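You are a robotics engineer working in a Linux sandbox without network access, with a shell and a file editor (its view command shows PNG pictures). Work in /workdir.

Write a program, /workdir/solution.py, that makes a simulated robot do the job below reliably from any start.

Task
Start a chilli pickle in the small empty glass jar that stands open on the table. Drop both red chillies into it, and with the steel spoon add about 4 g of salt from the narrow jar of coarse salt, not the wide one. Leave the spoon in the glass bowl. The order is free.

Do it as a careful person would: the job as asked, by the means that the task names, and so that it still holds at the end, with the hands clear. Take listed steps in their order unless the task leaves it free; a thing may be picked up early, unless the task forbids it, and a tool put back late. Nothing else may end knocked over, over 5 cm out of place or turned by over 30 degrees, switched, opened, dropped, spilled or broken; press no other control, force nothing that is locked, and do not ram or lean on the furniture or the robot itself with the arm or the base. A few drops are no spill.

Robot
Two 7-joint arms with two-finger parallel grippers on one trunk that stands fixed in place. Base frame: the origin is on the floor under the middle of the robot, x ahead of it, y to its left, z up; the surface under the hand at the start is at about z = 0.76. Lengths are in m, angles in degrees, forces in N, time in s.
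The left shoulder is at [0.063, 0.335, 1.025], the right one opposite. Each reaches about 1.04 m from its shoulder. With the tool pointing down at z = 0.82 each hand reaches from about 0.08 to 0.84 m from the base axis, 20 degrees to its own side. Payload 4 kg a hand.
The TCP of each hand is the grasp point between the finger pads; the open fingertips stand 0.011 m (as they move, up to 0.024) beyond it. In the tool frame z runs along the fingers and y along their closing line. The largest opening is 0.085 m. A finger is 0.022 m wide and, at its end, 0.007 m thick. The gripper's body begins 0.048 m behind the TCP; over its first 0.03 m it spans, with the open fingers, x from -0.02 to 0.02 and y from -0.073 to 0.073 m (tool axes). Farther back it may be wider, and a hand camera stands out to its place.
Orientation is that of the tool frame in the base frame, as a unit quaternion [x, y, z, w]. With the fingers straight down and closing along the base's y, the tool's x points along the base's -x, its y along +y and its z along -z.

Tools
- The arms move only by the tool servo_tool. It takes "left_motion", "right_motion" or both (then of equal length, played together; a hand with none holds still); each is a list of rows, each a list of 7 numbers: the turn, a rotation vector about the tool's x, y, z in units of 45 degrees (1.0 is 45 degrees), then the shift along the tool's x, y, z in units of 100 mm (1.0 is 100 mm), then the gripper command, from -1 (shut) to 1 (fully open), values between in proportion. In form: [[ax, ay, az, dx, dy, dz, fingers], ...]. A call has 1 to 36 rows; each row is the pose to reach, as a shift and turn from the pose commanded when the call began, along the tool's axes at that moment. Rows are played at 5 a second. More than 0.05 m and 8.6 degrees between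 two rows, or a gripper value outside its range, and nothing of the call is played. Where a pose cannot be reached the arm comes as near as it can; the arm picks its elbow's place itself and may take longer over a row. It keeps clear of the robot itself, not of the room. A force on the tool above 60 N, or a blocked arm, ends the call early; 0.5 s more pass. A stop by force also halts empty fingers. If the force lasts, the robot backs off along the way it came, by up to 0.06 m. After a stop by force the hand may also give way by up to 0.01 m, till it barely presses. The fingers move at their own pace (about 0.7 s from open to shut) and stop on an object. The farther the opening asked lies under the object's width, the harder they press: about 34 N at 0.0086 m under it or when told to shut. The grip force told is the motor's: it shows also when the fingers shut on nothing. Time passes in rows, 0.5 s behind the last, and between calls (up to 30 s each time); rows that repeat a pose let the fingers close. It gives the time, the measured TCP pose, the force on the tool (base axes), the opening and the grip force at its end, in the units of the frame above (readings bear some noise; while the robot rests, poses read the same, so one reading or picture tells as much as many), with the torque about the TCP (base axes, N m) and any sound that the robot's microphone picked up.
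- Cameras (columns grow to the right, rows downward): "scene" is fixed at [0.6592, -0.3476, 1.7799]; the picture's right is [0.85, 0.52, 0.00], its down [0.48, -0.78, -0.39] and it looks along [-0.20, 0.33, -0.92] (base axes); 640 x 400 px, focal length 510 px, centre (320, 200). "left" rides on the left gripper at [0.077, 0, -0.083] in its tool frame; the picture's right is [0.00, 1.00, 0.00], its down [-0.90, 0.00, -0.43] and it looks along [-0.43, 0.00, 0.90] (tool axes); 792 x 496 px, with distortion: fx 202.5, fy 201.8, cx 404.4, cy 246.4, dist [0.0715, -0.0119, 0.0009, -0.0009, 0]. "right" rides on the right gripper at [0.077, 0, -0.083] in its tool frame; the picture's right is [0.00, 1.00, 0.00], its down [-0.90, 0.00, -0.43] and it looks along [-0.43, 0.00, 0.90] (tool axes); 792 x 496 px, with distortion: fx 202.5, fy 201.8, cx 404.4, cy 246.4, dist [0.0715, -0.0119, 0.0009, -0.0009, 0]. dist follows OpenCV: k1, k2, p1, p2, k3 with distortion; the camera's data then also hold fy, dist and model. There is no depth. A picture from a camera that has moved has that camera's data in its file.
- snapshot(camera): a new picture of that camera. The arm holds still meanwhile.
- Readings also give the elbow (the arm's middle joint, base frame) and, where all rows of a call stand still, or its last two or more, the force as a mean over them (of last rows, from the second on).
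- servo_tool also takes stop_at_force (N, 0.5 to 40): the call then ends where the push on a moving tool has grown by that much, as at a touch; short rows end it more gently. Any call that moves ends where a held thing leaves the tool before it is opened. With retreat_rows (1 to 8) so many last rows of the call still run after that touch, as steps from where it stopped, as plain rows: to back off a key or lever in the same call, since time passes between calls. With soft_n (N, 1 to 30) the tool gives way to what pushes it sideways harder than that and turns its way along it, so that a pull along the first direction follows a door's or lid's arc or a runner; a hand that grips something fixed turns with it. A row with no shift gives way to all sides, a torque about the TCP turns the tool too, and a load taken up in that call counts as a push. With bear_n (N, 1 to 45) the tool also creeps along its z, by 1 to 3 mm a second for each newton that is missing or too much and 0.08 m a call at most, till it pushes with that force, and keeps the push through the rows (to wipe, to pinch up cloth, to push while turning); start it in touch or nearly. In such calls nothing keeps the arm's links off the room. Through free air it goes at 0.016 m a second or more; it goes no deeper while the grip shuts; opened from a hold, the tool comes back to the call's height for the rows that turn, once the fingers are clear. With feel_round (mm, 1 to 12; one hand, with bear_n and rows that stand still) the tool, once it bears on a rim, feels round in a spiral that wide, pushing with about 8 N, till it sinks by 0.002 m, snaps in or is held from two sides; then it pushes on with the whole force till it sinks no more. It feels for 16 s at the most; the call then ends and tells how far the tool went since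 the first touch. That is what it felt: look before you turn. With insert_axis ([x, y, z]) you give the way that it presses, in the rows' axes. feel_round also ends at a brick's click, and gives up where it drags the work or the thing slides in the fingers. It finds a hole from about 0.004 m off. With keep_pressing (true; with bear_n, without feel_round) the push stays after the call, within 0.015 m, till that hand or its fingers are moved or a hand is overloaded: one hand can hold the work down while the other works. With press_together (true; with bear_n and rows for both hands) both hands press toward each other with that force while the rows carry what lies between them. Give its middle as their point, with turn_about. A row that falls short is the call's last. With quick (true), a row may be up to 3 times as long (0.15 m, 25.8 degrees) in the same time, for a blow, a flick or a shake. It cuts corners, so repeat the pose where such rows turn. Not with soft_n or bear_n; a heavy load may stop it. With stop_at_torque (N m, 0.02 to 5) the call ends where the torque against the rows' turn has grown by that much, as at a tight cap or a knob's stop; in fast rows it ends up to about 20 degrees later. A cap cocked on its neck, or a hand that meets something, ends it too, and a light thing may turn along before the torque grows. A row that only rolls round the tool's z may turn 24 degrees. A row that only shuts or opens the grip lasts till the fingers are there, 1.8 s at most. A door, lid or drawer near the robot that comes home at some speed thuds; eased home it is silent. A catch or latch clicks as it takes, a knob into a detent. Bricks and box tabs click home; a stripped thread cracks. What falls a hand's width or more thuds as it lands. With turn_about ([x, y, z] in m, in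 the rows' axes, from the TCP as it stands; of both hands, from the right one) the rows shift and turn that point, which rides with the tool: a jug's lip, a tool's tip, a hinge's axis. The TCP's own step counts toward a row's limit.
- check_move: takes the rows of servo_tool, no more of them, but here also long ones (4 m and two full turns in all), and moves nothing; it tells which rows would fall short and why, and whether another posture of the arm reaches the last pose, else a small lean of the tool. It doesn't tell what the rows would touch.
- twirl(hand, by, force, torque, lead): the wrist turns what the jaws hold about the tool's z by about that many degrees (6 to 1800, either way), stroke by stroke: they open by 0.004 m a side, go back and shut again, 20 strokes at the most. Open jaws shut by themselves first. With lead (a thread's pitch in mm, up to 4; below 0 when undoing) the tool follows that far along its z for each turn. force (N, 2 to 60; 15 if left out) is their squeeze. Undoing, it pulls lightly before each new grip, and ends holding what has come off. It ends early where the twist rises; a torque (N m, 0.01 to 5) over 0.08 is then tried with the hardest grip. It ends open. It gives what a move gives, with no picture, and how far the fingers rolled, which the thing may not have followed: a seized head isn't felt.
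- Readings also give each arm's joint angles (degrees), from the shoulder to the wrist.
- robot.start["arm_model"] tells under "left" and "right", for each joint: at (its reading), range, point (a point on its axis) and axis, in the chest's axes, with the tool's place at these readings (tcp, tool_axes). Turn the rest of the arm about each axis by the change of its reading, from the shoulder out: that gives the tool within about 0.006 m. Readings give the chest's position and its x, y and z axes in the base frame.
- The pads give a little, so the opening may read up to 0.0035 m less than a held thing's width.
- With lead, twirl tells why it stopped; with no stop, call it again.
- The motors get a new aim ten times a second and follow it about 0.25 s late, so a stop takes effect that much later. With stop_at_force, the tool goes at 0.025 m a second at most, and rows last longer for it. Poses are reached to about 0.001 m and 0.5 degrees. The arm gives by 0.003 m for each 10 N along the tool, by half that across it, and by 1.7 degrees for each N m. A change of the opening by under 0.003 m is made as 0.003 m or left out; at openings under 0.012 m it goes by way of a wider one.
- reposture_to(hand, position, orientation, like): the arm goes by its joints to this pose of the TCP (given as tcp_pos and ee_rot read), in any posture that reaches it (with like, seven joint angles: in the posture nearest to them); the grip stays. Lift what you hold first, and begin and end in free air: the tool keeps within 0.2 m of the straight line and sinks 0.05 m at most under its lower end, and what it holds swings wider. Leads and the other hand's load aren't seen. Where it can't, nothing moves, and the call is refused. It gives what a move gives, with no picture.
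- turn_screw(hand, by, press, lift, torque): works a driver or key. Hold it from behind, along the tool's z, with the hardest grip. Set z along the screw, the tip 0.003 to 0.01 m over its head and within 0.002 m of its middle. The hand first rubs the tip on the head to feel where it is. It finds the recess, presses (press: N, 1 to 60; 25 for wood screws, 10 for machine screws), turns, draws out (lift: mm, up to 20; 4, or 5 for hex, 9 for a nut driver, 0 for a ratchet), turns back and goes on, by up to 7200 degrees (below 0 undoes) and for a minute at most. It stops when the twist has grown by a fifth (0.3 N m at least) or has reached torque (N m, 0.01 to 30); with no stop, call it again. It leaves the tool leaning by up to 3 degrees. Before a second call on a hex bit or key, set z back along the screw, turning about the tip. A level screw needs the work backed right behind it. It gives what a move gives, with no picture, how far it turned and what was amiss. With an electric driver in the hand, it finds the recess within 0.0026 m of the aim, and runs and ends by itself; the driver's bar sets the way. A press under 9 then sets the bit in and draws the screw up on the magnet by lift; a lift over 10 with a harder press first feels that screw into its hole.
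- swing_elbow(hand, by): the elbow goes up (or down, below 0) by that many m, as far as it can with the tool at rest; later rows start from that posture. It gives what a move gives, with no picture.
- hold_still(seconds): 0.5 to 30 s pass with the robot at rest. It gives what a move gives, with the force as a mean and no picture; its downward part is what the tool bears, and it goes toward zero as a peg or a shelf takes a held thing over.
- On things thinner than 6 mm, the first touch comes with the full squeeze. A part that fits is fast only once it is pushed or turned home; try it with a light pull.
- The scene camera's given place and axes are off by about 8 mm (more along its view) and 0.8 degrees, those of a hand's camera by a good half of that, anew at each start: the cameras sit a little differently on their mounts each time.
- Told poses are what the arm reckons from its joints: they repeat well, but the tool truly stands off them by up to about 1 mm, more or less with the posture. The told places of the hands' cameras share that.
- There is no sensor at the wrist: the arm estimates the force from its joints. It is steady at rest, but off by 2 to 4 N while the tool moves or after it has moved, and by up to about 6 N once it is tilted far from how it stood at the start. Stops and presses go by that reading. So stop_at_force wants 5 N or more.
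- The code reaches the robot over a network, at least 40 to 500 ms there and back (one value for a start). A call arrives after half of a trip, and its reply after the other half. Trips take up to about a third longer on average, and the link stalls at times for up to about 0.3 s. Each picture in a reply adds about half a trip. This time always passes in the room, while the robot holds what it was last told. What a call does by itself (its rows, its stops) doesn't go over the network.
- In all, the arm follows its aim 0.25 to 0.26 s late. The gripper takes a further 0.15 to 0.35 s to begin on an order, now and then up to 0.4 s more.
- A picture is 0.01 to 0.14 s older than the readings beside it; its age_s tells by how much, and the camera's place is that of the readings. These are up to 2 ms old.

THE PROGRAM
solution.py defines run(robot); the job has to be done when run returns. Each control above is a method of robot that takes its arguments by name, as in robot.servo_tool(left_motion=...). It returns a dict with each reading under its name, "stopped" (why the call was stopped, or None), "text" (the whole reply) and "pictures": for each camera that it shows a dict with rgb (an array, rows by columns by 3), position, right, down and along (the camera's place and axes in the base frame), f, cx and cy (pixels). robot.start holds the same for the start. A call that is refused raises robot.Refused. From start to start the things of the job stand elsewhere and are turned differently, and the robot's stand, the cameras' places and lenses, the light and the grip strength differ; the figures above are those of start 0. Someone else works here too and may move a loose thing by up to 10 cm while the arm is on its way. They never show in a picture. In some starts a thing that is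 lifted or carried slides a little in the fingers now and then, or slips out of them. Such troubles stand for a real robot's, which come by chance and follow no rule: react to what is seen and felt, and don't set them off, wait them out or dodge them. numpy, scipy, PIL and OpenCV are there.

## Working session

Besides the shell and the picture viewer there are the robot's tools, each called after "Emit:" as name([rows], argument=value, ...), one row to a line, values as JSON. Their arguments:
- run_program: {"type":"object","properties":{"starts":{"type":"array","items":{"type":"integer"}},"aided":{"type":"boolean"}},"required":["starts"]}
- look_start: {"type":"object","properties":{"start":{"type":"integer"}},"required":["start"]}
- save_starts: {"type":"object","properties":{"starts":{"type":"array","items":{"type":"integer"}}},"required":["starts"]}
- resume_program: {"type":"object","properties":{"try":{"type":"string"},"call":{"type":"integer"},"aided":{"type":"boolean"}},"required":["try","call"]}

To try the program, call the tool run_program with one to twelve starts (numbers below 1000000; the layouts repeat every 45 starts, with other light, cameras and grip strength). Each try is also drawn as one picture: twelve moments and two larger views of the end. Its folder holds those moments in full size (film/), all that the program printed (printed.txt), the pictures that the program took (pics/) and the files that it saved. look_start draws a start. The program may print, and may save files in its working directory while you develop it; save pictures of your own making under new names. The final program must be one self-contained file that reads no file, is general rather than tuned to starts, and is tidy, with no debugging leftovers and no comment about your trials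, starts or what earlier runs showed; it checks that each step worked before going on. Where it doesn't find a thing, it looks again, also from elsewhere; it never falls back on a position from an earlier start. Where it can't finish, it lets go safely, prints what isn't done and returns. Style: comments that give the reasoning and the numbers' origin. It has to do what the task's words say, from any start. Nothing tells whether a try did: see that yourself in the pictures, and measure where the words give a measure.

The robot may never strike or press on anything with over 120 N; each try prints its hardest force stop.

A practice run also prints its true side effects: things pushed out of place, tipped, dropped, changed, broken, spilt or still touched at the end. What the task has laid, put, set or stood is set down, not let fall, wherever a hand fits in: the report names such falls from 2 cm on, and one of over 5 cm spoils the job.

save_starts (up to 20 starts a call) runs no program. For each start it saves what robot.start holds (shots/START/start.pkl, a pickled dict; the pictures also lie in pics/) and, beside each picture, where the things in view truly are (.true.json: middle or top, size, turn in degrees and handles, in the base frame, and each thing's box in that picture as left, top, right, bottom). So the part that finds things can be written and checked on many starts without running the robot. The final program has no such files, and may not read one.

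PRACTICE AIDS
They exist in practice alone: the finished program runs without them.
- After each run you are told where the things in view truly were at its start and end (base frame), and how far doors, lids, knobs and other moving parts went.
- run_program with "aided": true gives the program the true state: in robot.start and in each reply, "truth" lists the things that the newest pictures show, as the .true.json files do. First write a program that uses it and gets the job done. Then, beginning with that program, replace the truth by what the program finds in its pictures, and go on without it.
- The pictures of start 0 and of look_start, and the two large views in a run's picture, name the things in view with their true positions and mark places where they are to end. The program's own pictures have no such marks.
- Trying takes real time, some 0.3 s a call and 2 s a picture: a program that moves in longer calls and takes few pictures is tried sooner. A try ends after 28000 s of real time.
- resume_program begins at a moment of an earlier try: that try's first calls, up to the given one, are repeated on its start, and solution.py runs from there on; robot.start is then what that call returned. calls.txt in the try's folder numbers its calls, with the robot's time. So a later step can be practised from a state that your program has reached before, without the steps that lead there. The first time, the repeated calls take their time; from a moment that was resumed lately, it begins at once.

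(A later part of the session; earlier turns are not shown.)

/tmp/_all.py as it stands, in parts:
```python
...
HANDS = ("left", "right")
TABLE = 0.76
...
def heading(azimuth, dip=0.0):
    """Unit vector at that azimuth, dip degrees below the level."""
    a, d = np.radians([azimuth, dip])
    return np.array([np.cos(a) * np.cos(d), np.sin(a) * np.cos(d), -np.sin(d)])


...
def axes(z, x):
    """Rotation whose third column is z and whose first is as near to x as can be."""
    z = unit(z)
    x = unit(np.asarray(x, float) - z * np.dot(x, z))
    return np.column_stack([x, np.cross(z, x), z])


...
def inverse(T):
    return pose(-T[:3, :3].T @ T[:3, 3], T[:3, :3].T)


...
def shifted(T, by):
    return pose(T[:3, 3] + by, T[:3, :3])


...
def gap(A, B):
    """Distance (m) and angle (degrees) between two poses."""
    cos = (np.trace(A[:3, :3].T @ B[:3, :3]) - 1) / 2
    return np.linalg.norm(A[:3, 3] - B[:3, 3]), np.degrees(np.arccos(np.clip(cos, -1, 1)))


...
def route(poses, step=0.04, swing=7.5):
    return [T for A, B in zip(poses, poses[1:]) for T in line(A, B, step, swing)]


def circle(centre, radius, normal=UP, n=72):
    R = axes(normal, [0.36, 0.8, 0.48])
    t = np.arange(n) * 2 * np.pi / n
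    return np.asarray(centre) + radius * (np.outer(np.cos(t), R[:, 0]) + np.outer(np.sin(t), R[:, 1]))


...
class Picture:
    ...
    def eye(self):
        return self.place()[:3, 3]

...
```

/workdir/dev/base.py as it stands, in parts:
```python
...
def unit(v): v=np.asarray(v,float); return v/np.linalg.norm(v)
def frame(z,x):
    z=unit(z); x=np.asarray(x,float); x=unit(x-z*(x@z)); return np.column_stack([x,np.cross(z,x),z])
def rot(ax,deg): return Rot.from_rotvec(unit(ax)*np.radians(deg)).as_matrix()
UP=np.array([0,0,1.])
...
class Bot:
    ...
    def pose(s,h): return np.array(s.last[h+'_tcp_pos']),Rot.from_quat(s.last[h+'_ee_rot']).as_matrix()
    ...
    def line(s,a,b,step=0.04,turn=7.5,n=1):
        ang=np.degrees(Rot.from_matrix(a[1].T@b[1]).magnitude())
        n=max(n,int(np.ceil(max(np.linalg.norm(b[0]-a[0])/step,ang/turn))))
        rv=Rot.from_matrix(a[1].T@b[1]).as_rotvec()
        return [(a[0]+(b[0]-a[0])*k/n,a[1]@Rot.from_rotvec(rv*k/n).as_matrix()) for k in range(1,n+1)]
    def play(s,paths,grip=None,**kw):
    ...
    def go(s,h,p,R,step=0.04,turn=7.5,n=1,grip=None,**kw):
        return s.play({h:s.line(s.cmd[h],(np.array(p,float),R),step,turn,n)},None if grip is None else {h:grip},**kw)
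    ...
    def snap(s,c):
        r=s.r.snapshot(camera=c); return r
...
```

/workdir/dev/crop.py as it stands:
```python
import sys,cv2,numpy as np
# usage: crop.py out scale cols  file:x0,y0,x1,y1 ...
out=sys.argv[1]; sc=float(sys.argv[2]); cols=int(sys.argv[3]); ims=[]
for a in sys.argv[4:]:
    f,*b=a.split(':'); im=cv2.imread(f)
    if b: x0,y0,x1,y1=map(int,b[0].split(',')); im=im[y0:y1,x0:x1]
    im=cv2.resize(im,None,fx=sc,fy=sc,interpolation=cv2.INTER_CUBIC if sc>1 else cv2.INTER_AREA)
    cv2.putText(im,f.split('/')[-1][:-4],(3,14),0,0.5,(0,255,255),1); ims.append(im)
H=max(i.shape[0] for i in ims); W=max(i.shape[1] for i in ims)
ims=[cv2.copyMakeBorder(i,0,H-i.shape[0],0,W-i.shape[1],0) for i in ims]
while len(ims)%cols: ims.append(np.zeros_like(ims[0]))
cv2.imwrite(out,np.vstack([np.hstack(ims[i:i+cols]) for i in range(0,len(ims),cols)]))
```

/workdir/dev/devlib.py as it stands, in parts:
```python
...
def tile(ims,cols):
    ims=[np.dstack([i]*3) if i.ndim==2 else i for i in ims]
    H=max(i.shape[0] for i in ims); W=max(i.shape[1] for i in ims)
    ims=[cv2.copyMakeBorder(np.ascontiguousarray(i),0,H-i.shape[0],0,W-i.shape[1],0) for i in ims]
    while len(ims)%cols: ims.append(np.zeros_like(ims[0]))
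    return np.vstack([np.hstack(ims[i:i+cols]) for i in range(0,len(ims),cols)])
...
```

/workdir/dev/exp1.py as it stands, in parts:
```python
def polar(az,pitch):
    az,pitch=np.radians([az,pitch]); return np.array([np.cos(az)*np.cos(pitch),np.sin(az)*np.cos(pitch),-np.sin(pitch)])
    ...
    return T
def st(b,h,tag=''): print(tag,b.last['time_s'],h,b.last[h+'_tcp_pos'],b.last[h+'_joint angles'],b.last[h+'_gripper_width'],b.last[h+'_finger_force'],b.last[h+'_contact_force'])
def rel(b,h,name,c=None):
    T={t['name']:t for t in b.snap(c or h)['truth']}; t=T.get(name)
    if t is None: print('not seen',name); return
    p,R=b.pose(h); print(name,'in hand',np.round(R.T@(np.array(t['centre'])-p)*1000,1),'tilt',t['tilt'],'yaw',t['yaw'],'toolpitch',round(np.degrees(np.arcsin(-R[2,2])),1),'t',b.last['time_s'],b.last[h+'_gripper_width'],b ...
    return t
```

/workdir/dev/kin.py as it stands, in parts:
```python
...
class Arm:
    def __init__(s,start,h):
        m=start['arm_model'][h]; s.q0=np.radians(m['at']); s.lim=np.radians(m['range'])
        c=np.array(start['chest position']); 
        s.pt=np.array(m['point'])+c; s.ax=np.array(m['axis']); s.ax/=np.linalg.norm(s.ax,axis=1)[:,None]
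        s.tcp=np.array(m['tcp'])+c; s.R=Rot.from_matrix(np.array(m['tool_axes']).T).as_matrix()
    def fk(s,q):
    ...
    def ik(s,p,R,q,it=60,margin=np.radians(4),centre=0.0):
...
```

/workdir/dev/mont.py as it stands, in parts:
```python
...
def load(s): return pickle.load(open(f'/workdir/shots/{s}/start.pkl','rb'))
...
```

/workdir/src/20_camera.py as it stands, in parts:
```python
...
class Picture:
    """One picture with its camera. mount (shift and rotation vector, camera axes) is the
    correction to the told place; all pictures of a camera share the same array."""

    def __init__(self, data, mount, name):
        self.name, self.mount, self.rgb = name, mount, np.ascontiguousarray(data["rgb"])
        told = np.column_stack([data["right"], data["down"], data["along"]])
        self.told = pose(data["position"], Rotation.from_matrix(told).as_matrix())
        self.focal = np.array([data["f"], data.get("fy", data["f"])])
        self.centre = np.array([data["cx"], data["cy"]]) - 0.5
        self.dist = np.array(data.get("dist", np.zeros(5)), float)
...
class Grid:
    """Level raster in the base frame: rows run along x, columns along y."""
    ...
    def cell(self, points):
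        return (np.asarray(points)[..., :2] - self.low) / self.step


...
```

View /workdir/view/a.png

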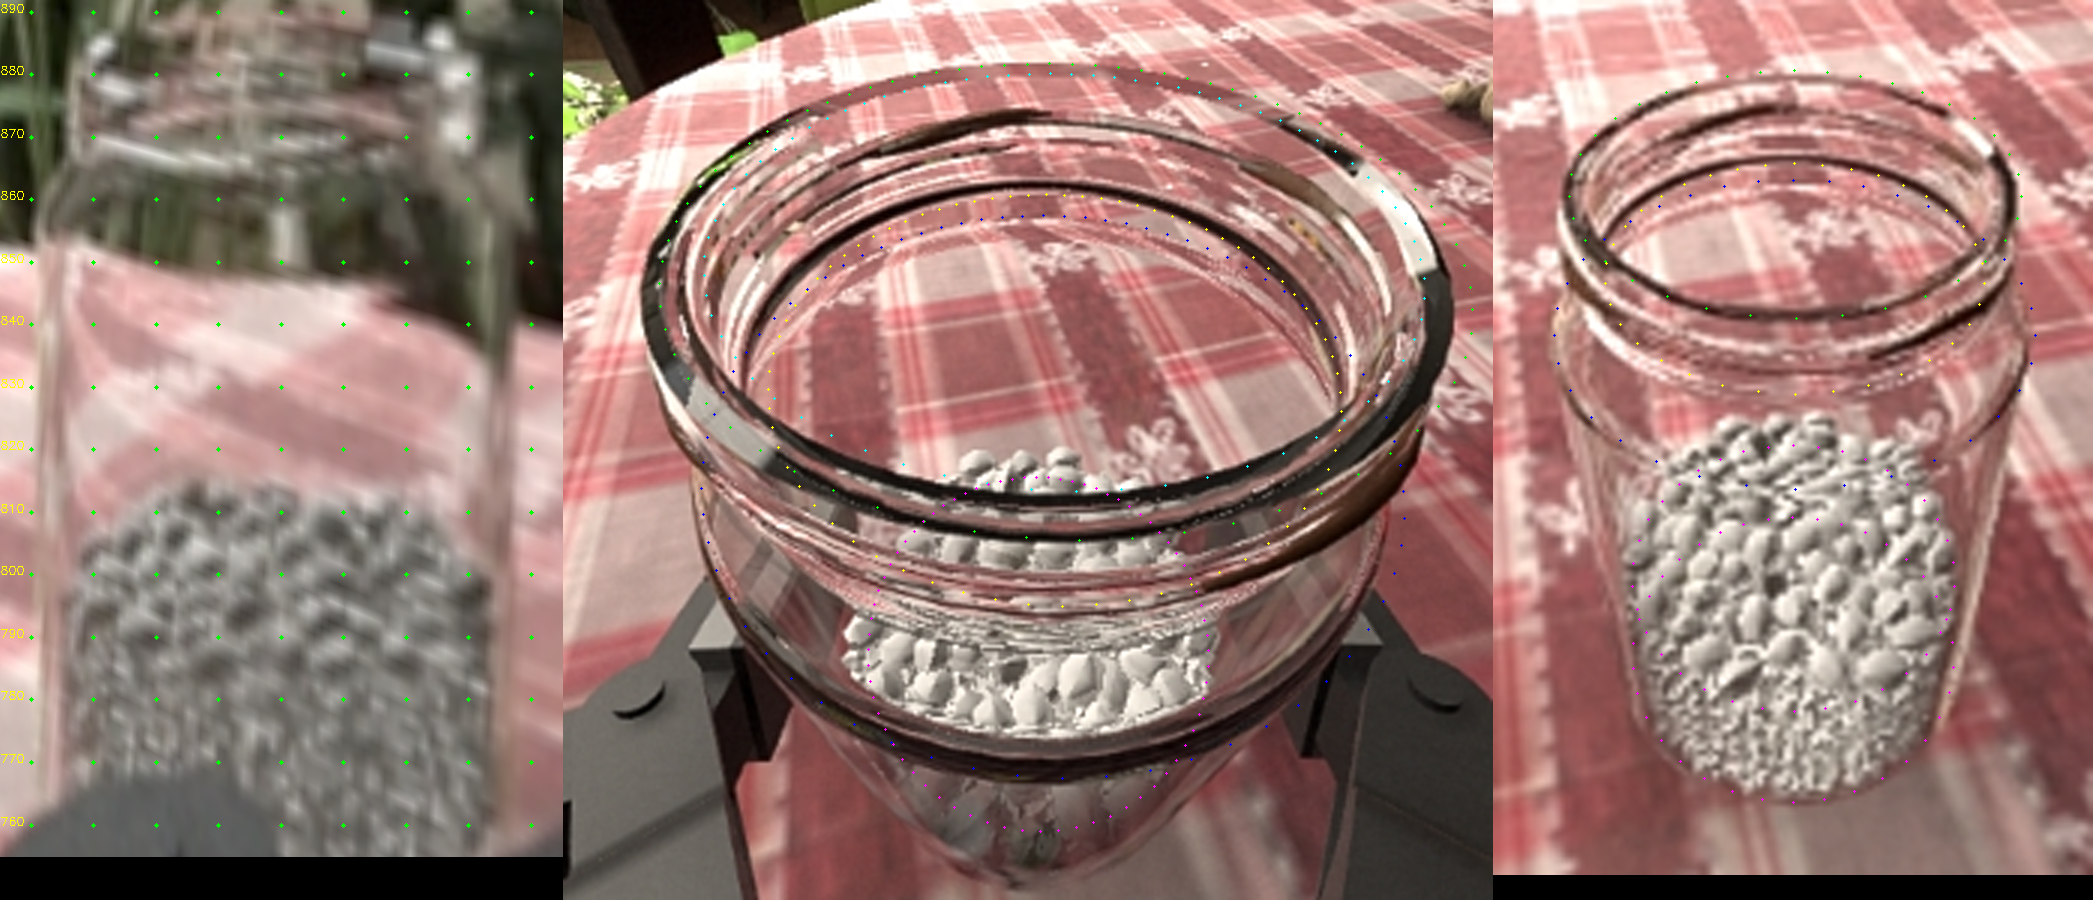

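```bash
cd /workdir
cat dev/base.py dev/exp1.py > solution.py; cat >> solution.py <<'E'
def T4(p,R):
    T=np.eye(4); T[:3,:3]=R; T[:3,3]=p; return T
def pr(T): return T[:3,3].copy(),T[:3,:3].copy()
def run(robot):
    b=Bot(robot); b.grip={'left':-1,'right':-1}
    def jar_in_hand():
        t=rel(b,'left','salt jar'); p,R=b.pose('left'); c=R.T@(np.array(t['centre'])-p)
        # pivot about the closing axis from the reported tilt
        best=min((abs(np.degrees(np.arccos((R@np.array([np.cos(q),0,-np.sin(q)]))[2]))-t['tilt'])+abs(np.degrees(q)-26)*0.05,q) for q in np.radians(np.arange(20,34,0.5)))
        q=best[1]; a=np.array([np.cos(q),0,-np.sin(q)]); print('pivot',np.degrees(q))
        return T4(c+a*0.0613,frame(a,[0,0,1]))
    G=jar_in_hand()
    M=np.array([0.62,0.08,0.99]); m=polar(-90,0); e=polar(0,0)
    def J(tilt): 
        t=np.radians(tilt); return T4(M,frame(m*np.sin(t)+UP*np.cos(t),e))
    def L(tilt): return pr(J(tilt)@np.linalg.inv(G))
    tip=np.array([-0.0035,0,0.169])
    def S(tilt,d,w,beta,roll=0):
        a=J(tilt)[:3,2]; low=-unit(UP-a*(a@UP)); be=np.radians(beta)
        R=frame(-a*np.cos(be)+low*np.sin(be),UP)@rot([0,0,1],roll)
        return M-a*d+low*w-R@tip,R
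    b.go('right',*S(75,-0.06,0,0))
    b.go('left',*L(0)); b.go('left',*L(75),turn=5); st(b,'left'); st(b,'right')
    t=rel(b,'left','salt jar'); p,R=b.pose('left'); G[:3,3]=R.T@(np.array(t['centre'])-p)+G[:3,2]*0.0613
    b.go('left',*L(75))
    def seq(tilt,keys,step=0.008):
        path=[b.cmd['right']]
        for k in keys: path+=b.line(path[-1],S(tilt,*k),step=step,turn=3)
        b.play({'right':path[1:]}); st(b,'right')
    for depth,beta in[(0.080,15),(0.074,15),(0.084,18)]:
        seq(75,[(0.0,0.0,5),(0.045,0.016,beta),(0.058,0.0295,beta)]); b.snap('left')
        seq(75,[(depth,0.0295,beta)],0.004); b.snap('left')
        seq(75,[(depth-0.002,0.012,0),(0.07,-0.004,-10)],0.004); b.snap('left')
        seq(75,[(0.025,0.003,-10)]); b.snap('left'); b.snap('right')
        seq(75,[(0.06,0,0),(0.06,0,0,130),(0.06,0,0,130),(0.06,0,0,0),(0.0,0,0)],0.02)
    rel(b,'left','salt jar'); rel(b,'right','spoon')
E
sed -i 's/step=step,turn=3)/step=step,turn=3 if step<0.01 else 8)/' solution.py
```

```text
(no output)
```

Emit:
resume_program(try="007_start2", call=27, aided=true)

```text
start 2: the program crashed; ended at 106 s after 17 calls; force stops 0; side effects: salt jar tipped; salt jar was pushed out of place; salt jar is still touched; spoon is still touched; picture: runs/008_start2/film.png
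truly, at the start (base frame, m): chilli middle [0.373, -0.046, 0.763], turned -18.0 degrees; empty jar middle [0.686, -0.063, 0.819], turned 106.0 degrees; chilli middle [0.266, -0.33, 0.764], turned -121.0 degrees; spoon middle [0.683, 0.11, 0.8], turned 13.0 degrees; salt jar middle [0.926, 0.122, 0.821], turned 40.0 degrees; glass bowl middle [0.638, 0.108, 0.787], turned -90.0 degrees; candle middle [0.49, 0.115, 0.782], turned -90.0 degrees; turmeric slice middle [0.519, -0.147, 0.773], turned -170.0 degrees; turmeric slice middle [0.497, -0.164, 0.767], turned 50.0 degrees; turmeric slice middle [0.502, -0.13, 0.768], turned 120.0 degrees; turmeric slice middle [0.517, -0.15, 0.768], turned -90.0 degrees; ginger slice middle [0.504, -0.002, 0.773], turned -170.0 degrees; blue saucer middle [0.515, -0.155, 0.769], turned -90.0 degrees; turmeric slice middle [0.526, -0.172, 0.769], turned -20.0 degrees; ginger slice middle [0.502, -0.002, 0.768], turned -90.0 degrees; chilli middle [0.509, -0.253, 0.764], turned -90.0 degrees
truly, at the end (base frame, m): chilli middle [0.373, -0.046, 0.763], turned -18.0 degrees; empty jar middle [0.686, -0.063, 0.819], turned 106.0 degrees; chilli middle [0.266, -0.33, 0.764], turned -121.0 degrees; spoon middle [0.62, 0.057, 0.997], turned -90.0 degrees; salt jar middle [0.62, 0.139, 0.973], turned 19.0 degrees; glass bowl middle [0.638, 0.108, 0.787], turned -90.0 degrees; candle middle [0.49, 0.115, 0.782], turned -90.0 degrees; leafy twig middle [0.634, 0.032, 0.766], turned -90.0 degrees; ginger slice middle [0.533, -0.01, 0.768], turned 120.0 degrees; ginger slice middle [0.527, -0.041, 0.767], turned 50.0 degrees; ginger slice middle [0.504, -0.002, 0.773], turned -170.0 degrees; lemon wedge middle [0.582, 0.332, 0.77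], turned -100.0 degrees; white saucer middle [0.515, -0.02, 0.769], turned -90.0 degrees; ginger slice middle [0.499, -0.031, 0.768], turned -20.0 degrees; lemon wedge middle [0.552, 0.331, 0.771], turned -88.0 degrees; ginger slice middle [0.502, -0.002, 0.768], turned -90.0 degrees
salt jar in hand [ 9.1  0.8 -1.4] tilt 0 yaw 39.0 toolpitch 22.2 t 74.6 0.0739 [-0.7, 1.6, -6.7]
pivot 22.0
 83.8 left [0.6177, 0.1474, 0.9717] [93.4, 86.4, 84.0, 117.6, -32.6, -3.2, 19.2] 0.0739 28.1 [-1.8, 2.7, -8.4]
 83.8 right [0.6204, -0.1403, 1.0526] [-9.9, 47.6, 2.3, 76.5, 107.2, -91.9, -53.9] 0.0125 28.8 [-4.8, 2.8, -4.2]
salt jar in hand [ 8.7  0.9 -1. ] tilt 75 yaw 19.0 toolpitch 5.3 t 83.8 0.0739 [-1.8, 2.7, -8.4]
 89.9 right [0.6207, -0.016, 1.0345] [7.5, 42.2, 5.3, 75.8, 112.1, -75.0, -65.8] 0.0125 28.4 [-2.3, -0.1, -0.9]
 92.5 right [0.6206, 0.0049, 1.0285] [9.3, 42.9, 4.9, 75.8, 111.3, -72.9, -66.0] 0.0125 28.4 [-4.4, -0.1, -0.1]
 96.2 right [0.6213, -0.0193, 0.9944] [-2.9, 56.9, -5.4, 81.8, 95.8, -82.7, -41.4] 0.0125 29.1 [-1.3, 3.5, -1.9]
 98.9 right [0.621, -0.0649, 0.9992] [-6.8, 56.4, -4.2, 81.5, 98.7, -86.6, -42.0] 0.0125 29.2 [-3.4, 4.0, -3.7]
short right 0.0052 110.0 None pproached as far as the arm can: row 20 (row 20: joint 7 at its end (1 is at the shoulder); short by 0.001 m and 5.0 degrees)
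right joints allow a turn about the tool's z of: [0.0, -350.0]
chest position: [0.0002, 0.0002, 1.0247]
chest axes: [[1.0, 0.0, -0.0001], [0.0, 1.0, 0.0], [0.0001, 0.0, 1.0]]
Traceback (most recent call last):
  File "solution.py", line 153, in run
    seq(75,[(0.06,0,0),(0.06,0,0,130),(0.06,0,0,130),(0.06,0,0,0),(0.0,0,0)],0.02)
    ~~~^^^^^^^^^^^^^^^^^^^^^^^^^^^^^^^^^^^^^^^^^^^^^^^^^^^^^^^^^^^^^^^^^^^^^^^^^^^
  File "solution.py", line 147, in seq
    b.play({'right':path[1:]}); st(b,'right')
    ~~~~~~^^^^^^^^^^^^^^^^^^^^
  File "solution.py", line 29, in play
    s.last=s.r.servo_tool(**a,**kw)
           ~~~~~~~~~~~~~~^^^^^^^^^^
Refused: row 1 steps farther than a row can; nothing moved
```

```bash
cd /workdir; P=$(ls -d runs/* | tail -1)/pics; python3 dev/crop.py view/a.png 1.1 5 $(for f in $(ls $P/*.png | tail -17 | head -15); do echo $f:230,110,580,450; done)
```

```text
(no output)
```

View /workdir/view/a.png

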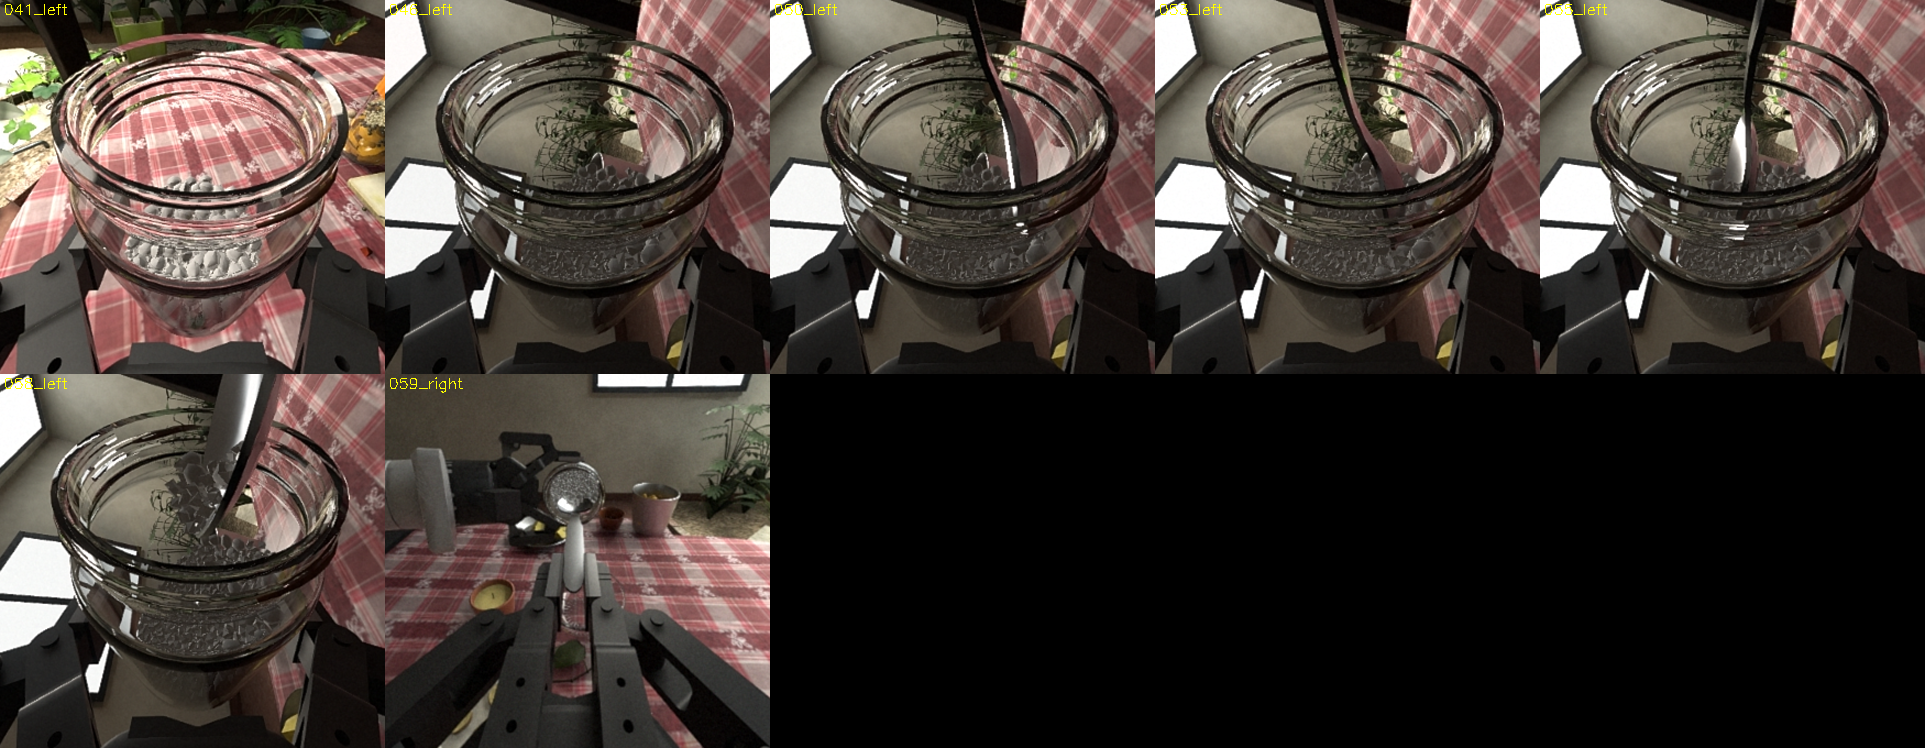

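```bash
cd /workdir
cat > /tmp/t.py <<'E'
exec(open('/workdir/dev/devlib.py').read())
sys.path.insert(0,'/workdir/dev')
from kin import Arm as A0
np.set_printoptions(precision=0,suppress=True,linewidth=200)
for s in range(0,30,2):
    d=pickle.load(open(f'/workdir/shots/{s}/start.pkl','rb')); print(s,np.array(d['left_joint angles']),np.array(d['right_joint angles']))
d=pickle.load(open('/workdir/shots/2/start.pkl','rb'))
arms={h:A0(d,h) for h in HANDS}
def fk(h,q): p,R,_,_=arms[h].fk(np.radians(q)); return pose(p,R)
def sim(h,q0,qs,mid=[]):
    q=np.radians(q0); T=fk(h,q0)
    for q1 in qs:
        T1=fk(h,q1)
        for P in route([T]+mid+[T1],0.01,2): q,e=arms[h].ik(P[:3,3],P[:3,:3],q,it=8)
        print(h,np.degrees(q),np.array(q1),round(e,4)); T=T1; q=np.radians(q1)
sim('left',[33.8, 35.5, 16.4, 93.6, -46.3, 5.2, 36.9],[[38.5, 53.8, 34.0, 65.5, -36.4, 37.1, 16.6],[35.1, 55.4, 29.2, 65.2, -40.0, 30.0, 20.4],[19.2, 41.3, -6.8, 97.7, -36.0, -15.2, 34.3]])
sim('right',[140.1, -37.3, 99.0, 134.5, -63.6, -44.2, 73.8],[[153.7, -50.5, 107.8, 106.4, -102.0, -51.1, 118.1],[146.9, -54.3, 103.0, 140.5, -44.2, -63.8, 64.6]])
sim('left',[23.1, 69.5, 20.1, 71.4, 7.8, -32.3, -25.2],[[21.6, 56.1, 17.1, 72.4, 17.9, -21.0, -29.9],[-44.8, 47.8, -79.4, 106.2, 57.5, 31.6, -10.4],[-26.7, 59.4, -87.0, 82.8, 49.4, 77.2, 35.6]])
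sim('right',[34.6, 49.6, 6.0, 127.3, 16.2, -60.5, -5.9],[[-3.6, 33.3, 7.0, 89.7, 117.0, -83.1, -56.0],[-9.9, 47.6, 2.3, 76.5, 107.2, -91.9, -53.9],[7.5, 42.2, 5.3, 75.8, 112.1, -75.0, -65.8]])
sim('left',[21.6, 56.1, 17.1, 72.4, 17.9, -21.0, -29.9],[[93.4, 86.4, 84.0, 117.6, -32.6, -3.2, 19.2]],[pose([0.62,0.08,0.92],axes(heading(0,22),UP))])
E
python3 /tmp/t.py
```

```text
0 [ 31.   8.  -7.  79.   1.  93. 142.] [118. -25.  72.  85.  24. 102. 139.]
2 [  6.  20. -32.  77.  10.  86. 142.] [-10.  18. -48.  80.  13.  88. 143.]
4 [  5.   1.  -7.  88.   0.  91. 168.] [ 36.  11.  -3.  77.   1.  93. 141.]
6 [  2.  13. -27.  76.   6.  93. 151.] [ 33.   5.   0.  75.   0. 100. 147.]
8 [  3.  12. -24.  75.   5.  94. 153.] [ 32.   8.  -4.  77.   1.  95. 144.]
10 [ 32.   6.  -3.  80.   0.  94. 145.] [ 30.   0.   1.  79.   0. 100. 151.]
12 [ -5.   9. -29.  79.   4.  93. 157.] [ 31.   7.  -5.  74.   1.  99. 144.]
14 [ -5.  14. -37.  76.   8.  93. 149.] [ 38.  10.  -0.  77.   0.  93. 142.]
16 [ 22.  24. -18.  73.   7.  84. 140.] [ -39.    5.   16.   74.   -2.  101. -125.]
18 [-19.  16. -55.  78.  13.  92. 146.] [ 32.   7.  -3.  72.   0. 101. 145.]
20 [ -2.  10. -27.  80.   5.  91. 155.] [ -2.  18. -39.  80.  12.  85. 143.]
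22 [  8.   4.  -8.  90.   0.  86. 165.] [  1.  17. -36.  75.  10.  91. 145.]
24 [ 42.  14.   2.  70.  -0.  96. 139.] [-43.  24. -88.  84.  24.  94. 137.]
26 [ 31.   6.  -3.  76.   0.  98. 146.] [-22.  22. -66.  83.  20.  88. 137.]
28 [-16.  14. -49.  80.  11.  91. 148.] [ 14.   3. -19.  81.   1.  96. 147.]
left [ 40.  54.  37.  66. -40.  38.  18.] [ 38.  54.  34.  66. -36.  37.  17.] 0.0
left [ 35.  55.  29.  65. -40.  30.  21.] [ 35.  55.  29.  65. -40.  30.  20.] 0.0
left [ 18.  41.  -8.  98. -38. -16.  37.] [ 19.  41.  -7.  98. -36. -15.  34.] 0.0
right [ 154.  -49.  110.  106. -104.  -49.  119.] [ 154.  -50.  108.  106. -102.  -51.  118.] 0.0
right [148. -51. 106. 140. -43. -61.  62.] [147. -54. 103. 140. -44. -64.  65.] 0.0
left [ 21.  56.  16.  72.  17. -21. -28.] [ 22.  56.  17.  72.  18. -21. -30.] 0.0002
left [-45.  49. -81. 106.  59.  33. -12.] [-45.  48. -79. 106.  58.  32. -10.] 0.0002
left [-27.  59. -86.  83.  49.  77.  36.] [-27.  59. -87.  83.  49.  77.  36.] 0.0001
right [ -2.  33.   9.  90. 116. -84. -56.] [ -4.  33.   7.  90. 117. -83. -56.] 0.0
right [-10.  48.   2.  77. 107. -92. -54.] [-10.  48.   2.  76. 107. -92. -54.] 0.0
right [  8.  42.   5.  76. 112. -75. -66.] [  8.  42.   5.  76. 112. -75. -66.] 0.0002
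left [ 93.  86.  84. 118. -37.  -3.  24.] [ 93.  86.  84. 118. -33.  -3.  19.] 0.0001
```

```bash
cd /workdir
cat > src/30_arms.py <<'E'

# ---------------------------------------------------------------- the arms and what is in their way

class Arm:
    """Kinematics of one arm from the told model. Every method works on a batch of postures."""

    def __init__(self, start, hand):
        model, chest = start["arm_model"][hand], np.array(start["chest position"])
        self.zero, self.limits = np.radians(model["at"]), np.radians(model["range"])
        self.points = np.array(model["point"]) + chest
        self.axes = np.array([unit(a) for a in model["axis"]])
        self.shoulder = self.points[1]
        self.tool = pose(np.array(model["tcp"]) + chest,
                         Rotation.from_matrix(np.array(model["tool_axes"]).T).as_matrix())
        self.twists = np.zeros((7, 4, 4))
        for twist, axis, point in zip(self.twists, self.axes, self.points):
            twist[:3, :3] = np.cross(axis, np.eye(3)).T
            twist[:3, 3] = -np.cross(axis, point)

    def forward(self, q):
        """Tool pose, and a point and the direction of each joint axis."""
        t = (q - self.zero)[..., None, None]
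        links = np.eye(4) + np.sin(t) * self.twists + (1 - np.cos(t)) * (self.twists @ self.twists)
        for i in range(1, 7):
            links[..., i, :, :] = links[..., i - 1, :, :] @ links[..., i, :, :]
        R = links[..., :3, :3]
        return (links[..., 6, :, :] @ self.tool, (R @ self.points[..., None])[..., 0] + links[..., :3, 3],
                (R @ self.axes[..., None])[..., 0])

    def approach(self, q, goal, rounds, frozen=()):
        """Least joint motion toward the goals, which is also how the robot follows its rows.
        Returns the postures and how far they fall short (m; a radian counts as 0.3 m)."""
        for k in range(rounds + 1):
            T, points, directions = self.forward(q)
            spin = Rotation.from_matrix(goal[:, :3, :3] @ T[:, :3, :3].transpose(0, 2, 1)).as_rotvec()
            error = np.hstack([goal[:, :3, 3] - T[:, :3, 3], 0.3 * spin])
            if k == rounds:
                return q, np.linalg.norm(error, axis=1)
            J = np.concatenate([np.cross(directions, T[:, None, :3, 3] - points), 0.3 * directions], 2)
            J[:, list(frozen)] = 0
            step = (J @ np.linalg.solve(J.transpose(0, 2, 1) @ J + 1e-4 * np.eye(6), error[..., None]))[..., 0]
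            step *= np.minimum(1, 0.4 / (np.abs(step).max(1, keepdims=True) + 1e-9))
            q = np.clip(q + step, *self.limits.T)

    def follow(self, q, paths):
        """Postures and shortfalls along paths of tool poses; short paths wait at their end."""
        postures, shortfalls = [], []
        for k in range(max(map(len, paths))):
            q, short = self.approach(q, np.array([p[min(k, len(p) - 1)] for p in paths]), 3)
            postures.append(q)
            shortfalls.append(short)
        return np.stack(postures, 1), np.stack(shortfalls, 1)

    def upright(self, goals):
        """For each goal the two postures with the elbow on top: wrist bent one way or the other."""
        goals = np.repeat(np.array(goals), 2, 0)
        upper, fore, hand = 0.421, 0.314, 0.31          # link lengths, from the told model
        wrist = goals[:, :3, 3] - hand * goals[:, :3, 2] - self.shoulder
        span = np.clip(np.linalg.norm(wrist, axis=1), 0.25, 0.73)
        q = np.zeros((len(goals), 7))
        q[:, 0] = -np.arctan2(wrist[:, 1], wrist[:, 0])
        q[:, 1] = (np.arctan2(np.hypot(wrist[:, 0], wrist[:, 1]), wrist[:, 2])
                   - np.arccos((upper ** 2 + span ** 2 - fore ** 2) / (2 * upper * span)))
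        q[:, 3] = np.arccos((span ** 2 - upper ** 2 - fore ** 2) / (2 * upper * fore))
        # The three wrist joints are Euler angles about their axes as they stand at zero.
        T, _, directions = self.forward(q)
        z, y = directions[:, 4], directions[:, 5]
        y = y - z * np.sum(y * z, 1, keepdims=True)
        B = np.stack([np.cross(y, z), y, z], 2)
        rest = B.transpose(0, 2, 1) @ goals[:, :3, :3] @ T[:, :3, :3].transpose(0, 2, 1) @ B
        side = np.tile([1.0, -1.0], len(goals) // 2)
        q[:, 4] = np.arctan2(side * rest[:, 1, 2], side * rest[:, 0, 2])
        q[:, 5] = side * np.arccos(np.clip(rest[:, 2, 2], -1, 1))
        q[:, 6] = np.arctan2(side * rest[:, 2, 1], -side * rest[:, 2, 0]) * np.sign(np.sum(z * directions[:, 6], 1))
        return self.approach(np.clip(q, *self.limits.T), goals, 6)[0]

    def strain(self, q):
        """Cost of a posture: joints near their ends, the arm nearly stretched, the elbow swung aside."""
        room = np.degrees(np.minimum(q - self.limits[:, 0], self.limits[:, 1] - q))
        stretched = np.maximum(0, 30 - np.degrees(q[..., 3])) / 20
        return np.sum((np.maximum(0, 14 - room) / 8) ** 2, -1) + stretched ** 2 + (q[..., 2] / 1.3) ** 2

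    def balls(self, q, opening, load):
        """The arm, the hand and its load as balls (x, y, z, radius). The hand's are measured from
        side views: fingers, knuckles, body, the camera, the boxes beside and behind it."""
        half = opening / 2
        hand = [(0, s * y, z, r) for s in (-1, 1) for y, z, r in
                ((half + 0.004, 0.005, 0.011), (half + 0.012, -0.02, 0.014), (0.03 + 0.55 * half, -0.055, 0.02))]
        hand += [(0, 0, -0.078, 0.028), (0, 0, -0.125, 0.039), (0, 0, -0.18, 0.038), (0, 0, -0.24, 0.041),
                 (0.082, 0, -0.097, 0.026), (-0.04, 0, -0.098, 0.022),
                 (0.065, 0.025, -0.152, 0.027), (0.065, -0.025, -0.152, 0.027)]
        hand = np.array(hand + list(load))
        T, points, _ = self.forward(q)
        centres = hand[:, :3] @ np.swapaxes(T[..., :3, :3], -1, -2) + T[..., None, :3, 3]
        shoulder, elbow, wrist = (points[..., i:i + 1, :] for i in (1, 3, 5))
        share = np.array([[0.25], [0.5], [0.75], [1.0]])
        centres = np.concatenate([centres, elbow + share * (wrist - elbow), shoulder + share * (elbow - shoulder)], -2)
        radii = np.concatenate([hand[:, 3], [0.05, 0.05, 0.05, 0.056, 0.055, 0.055, 0.055, 0.062]])
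        return np.concatenate([centres, np.broadcast_to(radii[:, None], centres.shape[:-1] + (1,))], -1)


class Room:
    """What stands on the table: a height map of everything that hides the cloth, and the glass
    things, which hide nothing, as upright cylinders (x, y, radius, top)."""
    UNSEEN = TABLE + 0.125      # where the cloth was not seen, something as tall as the jars may stand

    def __init__(self):
        self.grid = Grid((0.1, -0.8), (1.3, 0.8), 0.005)
        self.heights = np.full(self.grid.shape, self.UNSEEN)
        self.glass = {}

    def clear(self, centre, radius):
        self.heights[np.linalg.norm(self.grid.points(0)[..., :2] - centre[:2], axis=-1) < radius] = TABLE

    def height(self, points):
        cells = np.rint(self.grid.cell(points)).astype(int)
        return self.heights[tuple(np.clip(cells[..., k], 0, self.grid.shape[k] - 1) for k in (0, 1))]

    def crowding(self, balls, margin, skip=()):
        """How deep (m) the balls, grown by margin, reach into things, at the worst."""
        centres, radii = balls[..., :3], balls[..., 3] + margin
        worst = np.zeros(radii.shape)
        low = centres[..., 2] - radii < self.UNSEEN
        c, r = centres[low], radii[low]
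        deep = np.zeros(len(r))
        underside = np.vstack([-UP, circle(-0.55 * UP, 0.83, n=8)])
        for direction in underside:
            points = c + r[:, None] * direction
            top = self.height(points)
            deep = np.maximum(deep, np.where(top > TABLE, top, TABLE - margin - 0.006) - points[:, 2])
        deep = np.minimum(deep, 0.012)          # the map is coarse and errs on the tall side
        for name, (x, y, radius, top) in self.glass.items():
            if name not in skip:
                outside = np.hypot(c[:, 0] - x, c[:, 1] - y) - radius
                above = c[:, 2] - top
                away = np.where(np.maximum(outside, above) > 0,
                                np.hypot(np.maximum(outside, 0), np.maximum(above, 0)), np.maximum(outside, above))
                deep = np.maximum(deep, r - away)
        worst[low] = deep
        return worst


class GiveUp(Exception):
    """A step cannot be done; the text says why."""


class Hands:
    """The robot: its readings, its pictures, and moves that are checked against the model first."""

    def __init__(self, robot):
        self.robot, self.now = robot, robot.start
        self.arms = {h: Arm(robot.start, h) for h in HANDS}
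        self.aim = {h: self.tool(h) for h in HANDS}
        self.grip = {h: 1.0 for h in HANDS}
        self.load = {h: [] for h in HANDS}
        self.mounts = {name: np.zeros(6) for name in HANDS + ("scene",)}
        self.room = Room()

    def tool(self, hand):
        return pose(self.now[hand + "_tcp_pos"], Rotation.from_quat(self.now[hand + "_ee_rot"]).as_matrix())

    def joints(self, hand):
        return np.radians(self.now[hand + "_joint angles"])

    def opening(self, hand):
        return self.now[hand + "_gripper_width"]

    def picture(self, camera, reply=None):
        reply = reply or self.robot.snapshot(camera=camera)
        picture = Picture(reply["pictures"][camera], self.mounts[camera], camera)
        if camera in HANDS:
            picture.opening, picture.tool = self.opening(camera), self.tool(camera)
        return picture

    def play(self, hand, path, opening=None, **options):
        """Runs the tool through these poses. Returns whether it got to the last one."""
        if opening is not None:
            self.grip[hand] = float(np.clip(opening / 0.0425 - 1, -1, 1))
        for first in range(0, len(path), 36):
            part = path[first:first + 36]
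            steps = [inverse(self.aim[hand]) @ T for T in part]
            rows = [[*map(float, Rotation.from_matrix(S[:3, :3]).as_rotvec() / (np.pi / 4)),
                     *map(float, S[:3, 3] / 0.1), self.grip[hand]] for S in steps]
            self.now = self.robot.servo_tool(**{hand + "_motion": rows}, **options)
            distance, angle = gap(part[-1], self.tool(hand))
            # Rows count from the commanded pose, which becomes the measured one after a stop.
            reached = not self.now["stopped"] and distance < 0.005 and angle < 2.5
            self.aim[hand] = part[-1] if reached else self.tool(hand)
            if not reached:
                return False
        return True

    def move(self, hand, *poses, step=0.04, swing=7.5, **options):
        return self.play(hand, route([self.aim[hand], *poses], step, swing), **options)

    def fingers(self, hand, opening):
        """A row that only works the fingers lasts till they are there."""
        self.play(hand, [self.aim[hand]], opening)
        return self.opening(hand)

    def costs(self, hand, postures, shortfalls, opening, skip):
        """One number for each way through these postures; over 100 it must not be taken."""
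        arm, other = self.arms[hand], HANDS[1 - HANDS.index(hand)]
        balls = arm.balls(postures, opening, self.load[hand])
        fixed = self.arms[other].balls(self.joints(other), self.opening(other), self.load[other])
        # The arms' own posts and the mast between them, as seen in the scene picture.
        posts = [(x, y, z, 0.05) for x, y in ((0.06, 0.33), (0.06, -0.33), (-0.02, 0)) for z in (0.8, 0.88, 0.96)]
        fixed = np.vstack([fixed, posts, [(-0.02, 0, z, 0.04) for z in np.arange(1.04, 1.6, 0.08)]])
        moving = balls[..., :-4, :]
        flat = moving.reshape(-1, 4)
        apart = np.sqrt(np.maximum(np.sum(flat[:, :3] ** 2, 1)[:, None] + np.sum(fixed[:, :3] ** 2, 1)
                                   - 2 * flat[:, :3] @ fixed[:, :3].T, 0)) - flat[:, 3:] - fixed[:, 3]
        apart = apart.min(1).reshape(len(postures), -1).min(1)
        deep = self.room.crowding(balls, 0.012, skip).max(1)
        jerk = np.degrees(np.abs(np.diff(postures, axis=1, prepend=postures[:, :1]))).max((1, 2))
        return (arm.strain(postures).max(1) + arm.strain(postures[:, -1]) + 1000 * (shortfalls.max(1) > 0.003)
                + np.sum((deep / 0.003) ** 2, 1) + 200 * (deep.max(1) > 0.0121)
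                + (np.maximum(0, 0.02 - apart) / 0.003) ** 2 + (np.maximum(0, jerk - 18) / 10) ** 2)

    def rank(self, hand, options, opening=None, skip=()):
        """options are (penalty, key poses). Tries each from the elbow-up postures at its first pose;
        returns (cost, index, posture) of those that can be done, best first."""
        arm = self.arms[hand]
        starts = arm.upright([keys[0] for _, keys in options])
        paths = [[keys[0]] + route(keys, 0.04, 12) for _, keys in options for _ in range(2)]
        cost = self.costs(hand, *arm.follow(starts, paths), opening or self.opening(hand), skip)
        total = cost + np.repeat([penalty for penalty, _ in options], 2)
        return [(total[k], k // 2, starts[k]) for k in np.argsort(total) if cost[k] < 100]

    def reach(self, hand, options, opening=None, skip=(), steady=False, step=0.045, swing=8.0):
        """Brings the tool to the first pose of the best option and returns that option's index.
        Ways there are straight or by the joints, and arched more or less; steady allows only
        straight ones, which keep a load level."""
        arm, here, q = self.arms[hand], self.aim[hand], self.joints(hand)
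        width = opening or self.opening(hand)
        ranked = self.rank(hand, options, opening, skip)[:8]
        if not ranked:
            raise GiveUp("the %s hand has no clear way to the place" % hand)
        ways = []
        for _, index, goal in ranked:
            first = options[index][1][0]
            shapes = [line(here, first, 0.02, 4)]
            if not steady:
                shapes.append(list(arm.forward(np.linspace(q, goal, 40)[1:-1])[0]) + [first])
            for shape, arch in itertools.product(shapes, (0, 0.06, 0.13)):
                rise = arch * np.minimum(1, 5 * np.minimum(s := np.linspace(0, 1, len(shape) + 1)[1:], 1 - s))
                way = thin([here] + [shifted(T, UP * z) for T, z in zip(shape, rise)], step, swing)
                ways.append((index, way))
        postures, shortfalls = arm.follow(np.tile(q, (len(ways), 1)),
                                          [way + route(options[i][1], 0.04, 12) for i, way in ways])
        cost = self.costs(hand, postures, shortfalls, width, skip)
        total = cost + [options[i][0] + 0.03 * len(way) for i, way in ways] + 1000 * (cost >= 100)
        best = int(np.argmin(total))
        if steady or total[best] < ranked[0][0] + 6:
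            if cost[best] >= 100 or not self.play(hand, ways[best][1], opening):
                raise GiveUp("the %s hand did not get through" % hand)
            return ways[best][0]
        self.change_posture(hand, options[ranked[0][1]][1][0], ranked[0][2], opening)
        return ranked[0][1]

    def change_posture(self, hand, target, goal, opening):
        """Goes by the joints, high above everything, where following the tool ends in a bad posture."""
        arm = self.arms[hand]
        lift = UP * max(0, 1.05 - self.aim[hand][2, 3])
        if lift[2] > 0.01:
            self.move(hand, shifted(self.aim[hand], lift))
        high = shifted(target, UP * max(0, 1.05 - target[2, 3]))
        like = arm.follow(goal[None], [line(target, high)])[0][0, -1]
        try:
            self.now = self.robot.reposture_to(
                hand=hand, position=high[:3, 3].tolist(), like=np.degrees(like).tolist(),
                orientation=Rotation.from_matrix(high[:3, :3]).as_quat().tolist())
        except self.robot.Refused as refusal:
            raise GiveUp("the %s arm cannot change its posture (%s)" % (hand, refusal))
        self.aim[hand] = self.tool(hand)
        if not self.move(hand, target, opening=opening):
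            raise GiveUp("the %s hand did not get through" % hand)


def thin(poses, step, swing):
    """As few rows as step and swing allow along these poses (the first is left out)."""
    fine = route(poses, step / 4, swing / 4)
    rows, last = [], poses[0]
    for T, following in zip(fine, fine[1:]):
        distance, angle = gap(last, following)
        if distance > step or angle > swing:
            rows.append(last := T)
    return rows + [poses[-1]]

E
cat > dev/mock.py <<'E'
class MockRobot:
    class Refused(Exception): pass
    def __init__(s,n):
        s.start=pickle.load(open(f'/workdir/shots/{n}/start.pkl','rb')); s.now=dict(s.start); s.t=0
        s.arms={h:Arm(s.start,h) for h in HANDS}; s.q={h:np.radians(s.start[h+'_joint angles']) for h in HANDS}
        s.cmd={h:s.arms[h].forward(s.q[h])[0] for h in HANDS}; s.log=[]; s.block={h:0 for h in HANDS}; s.reposes=0
    def read(s):
        for h in HANDS:
            T=s.arms[h].forward(s.q[h])[0]; s.now[h+'_tcp_pos']=T[:3,3]; s.now[h+'_ee_rot']=Rotation.from_matrix(T[:3,:3]).as_quat(); s.now[h+'_joint angles']=np.degrees(s.q[h])
        s.now['time_s']=s.t; return dict(s.now)
    def servo_tool(s,**k):
        for h in HANDS:
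            if h+'_motion' in k:
                rows=k[h+'_motion']; assert 1<=len(rows)<=36
                P=[s.cmd[h]@pose(np.array(r[3:6])*.1,Rotation.from_rotvec(np.array(r[:3])*np.pi/4).as_matrix()) for r in rows]
                for A,B in zip([s.cmd[h]]+P,P):
                    d,a=gap(A,B); assert d<=0.05 and a<=8.6,(d,a)
                qs,e=s.arms[h].follow(s.q[h][None],[route([s.cmd[h]]+P,0.02,4)]); s.q[h]=qs[0,-1]; s.cmd[h]=P[-1]
                if e.max()>0.003: print('   MOCK short',h,e.max(),np.degrees(s.q[h]).round()); s.cmd[h]=s.arms[h].forward(s.q[h])[0]
                s.now[h+'_gripper_width']=max(s.block[h],(rows[-1][6]+1)*0.0425); s.t+=len(rows)*.2+.9
        return s.read()
    def reposture_to(s,hand,position,orientation,like):
        T=pose(position,Rotation.from_quat(orientation).as_matrix()); q=s.arms[hand].approach(np.radians(like)[None],T[None],10)[0][0]
        s.t+=1+np.degrees(abs(q-s.q[hand]).max())/20; s.q[hand]=q; s.cmd[hand]=T; s.reposes+=1; return s.read()
E
cat > /tmp/t.py <<'E'
exec(open('/workdir/dev/devlib.py').read()); exec(open('/workdir/dev/mock.py').read())
np.set_printoptions(precision=0,suppress=True,linewidth=200)
V=[('left',(0.50,0.27,1.04),-8,62),('right',(0.48,-0.24,1.04),12,62),('right',(0.66,-0.2,1.02),15,55),('left',(0.74,0.2,1.02),-14,50)]
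for s in [0,2,16,24,18]:
    r=MockRobot(s); H=Hands(r); t=time.time()
    for h,p,az,dip in V:
        H.reach(h,[(0,[pose(p,axes(heading(az,dip),UP))])]); print(s,h,np.degrees(H.joints(h)),round(r.t,1),r.reposes,round(time.time()-t,2))
E
python3 /tmp/t.py
```

```text
0 left [ 13.   2.   6. 113.  -1.  37.   1.] 5.3 0 0.07
0 right [ 60.  -2.  47. 116.   2.  37.  -2.] 11.0 0 0.14
0 right [ 35.  24.  34.  96. -34.  33.  31.] 12.9 0 0.19
0 left [10. 30.  1. 85. -9. 25. 11.] 15.2 0 0.25
2 left [ -4.   2. -11. 113.   0.  37.   0.] 5.3 0 0.06
2 right [-10.   1. -22. 114.   0.  37.   0.] 11.0 0 0.13
2 right [ -1.  23. -16.  94.  10.  29.  -5.] 12.9 0 0.18
2 left [ 3. 30. -9. 85.  5. 25.  1.] 15.2 0 0.23
16 left [  8.   2.   0. 113.  -0.  37.   1.] 5.3 0 0.06
16 right [ -8.   0. -20. 115.   0.  37.  -0.] 12.2 0 0.14
16 right [  0.  23. -15.  95.   9.  28.  -4.] 14.1 0 0.18
16 left [ 8. 30. -3. 85. -4. 25.  7.] 16.4 0 0.23
24 left [ 25.   1.  18. 114.  -1.  37.   2.] 5.3 0 0.07
24 right [-32.   1. -44. 114.   1.  37.  -1.] 11.0 0 0.13
24 right [-10.  25. -30.  94.  24.  30. -16.] 12.9 0 0.18
24 left [ 15.  30.   8.  86. -17.  26.  18.] 15.2 0 0.23
18 left [-17.   3. -25. 112.   2.  37.  -1.] 5.7 0 0.07
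18 right [ 16.  -0.   4. 115.   0.  37.   0.] 11.0 0 0.13
18 right [13. 22.  3. 95. -7. 28. 10.] 12.9 0 0.17
18 left [ -1.  31. -17.  85.  15.  26.  -7.] 15.2 0 0.23
```

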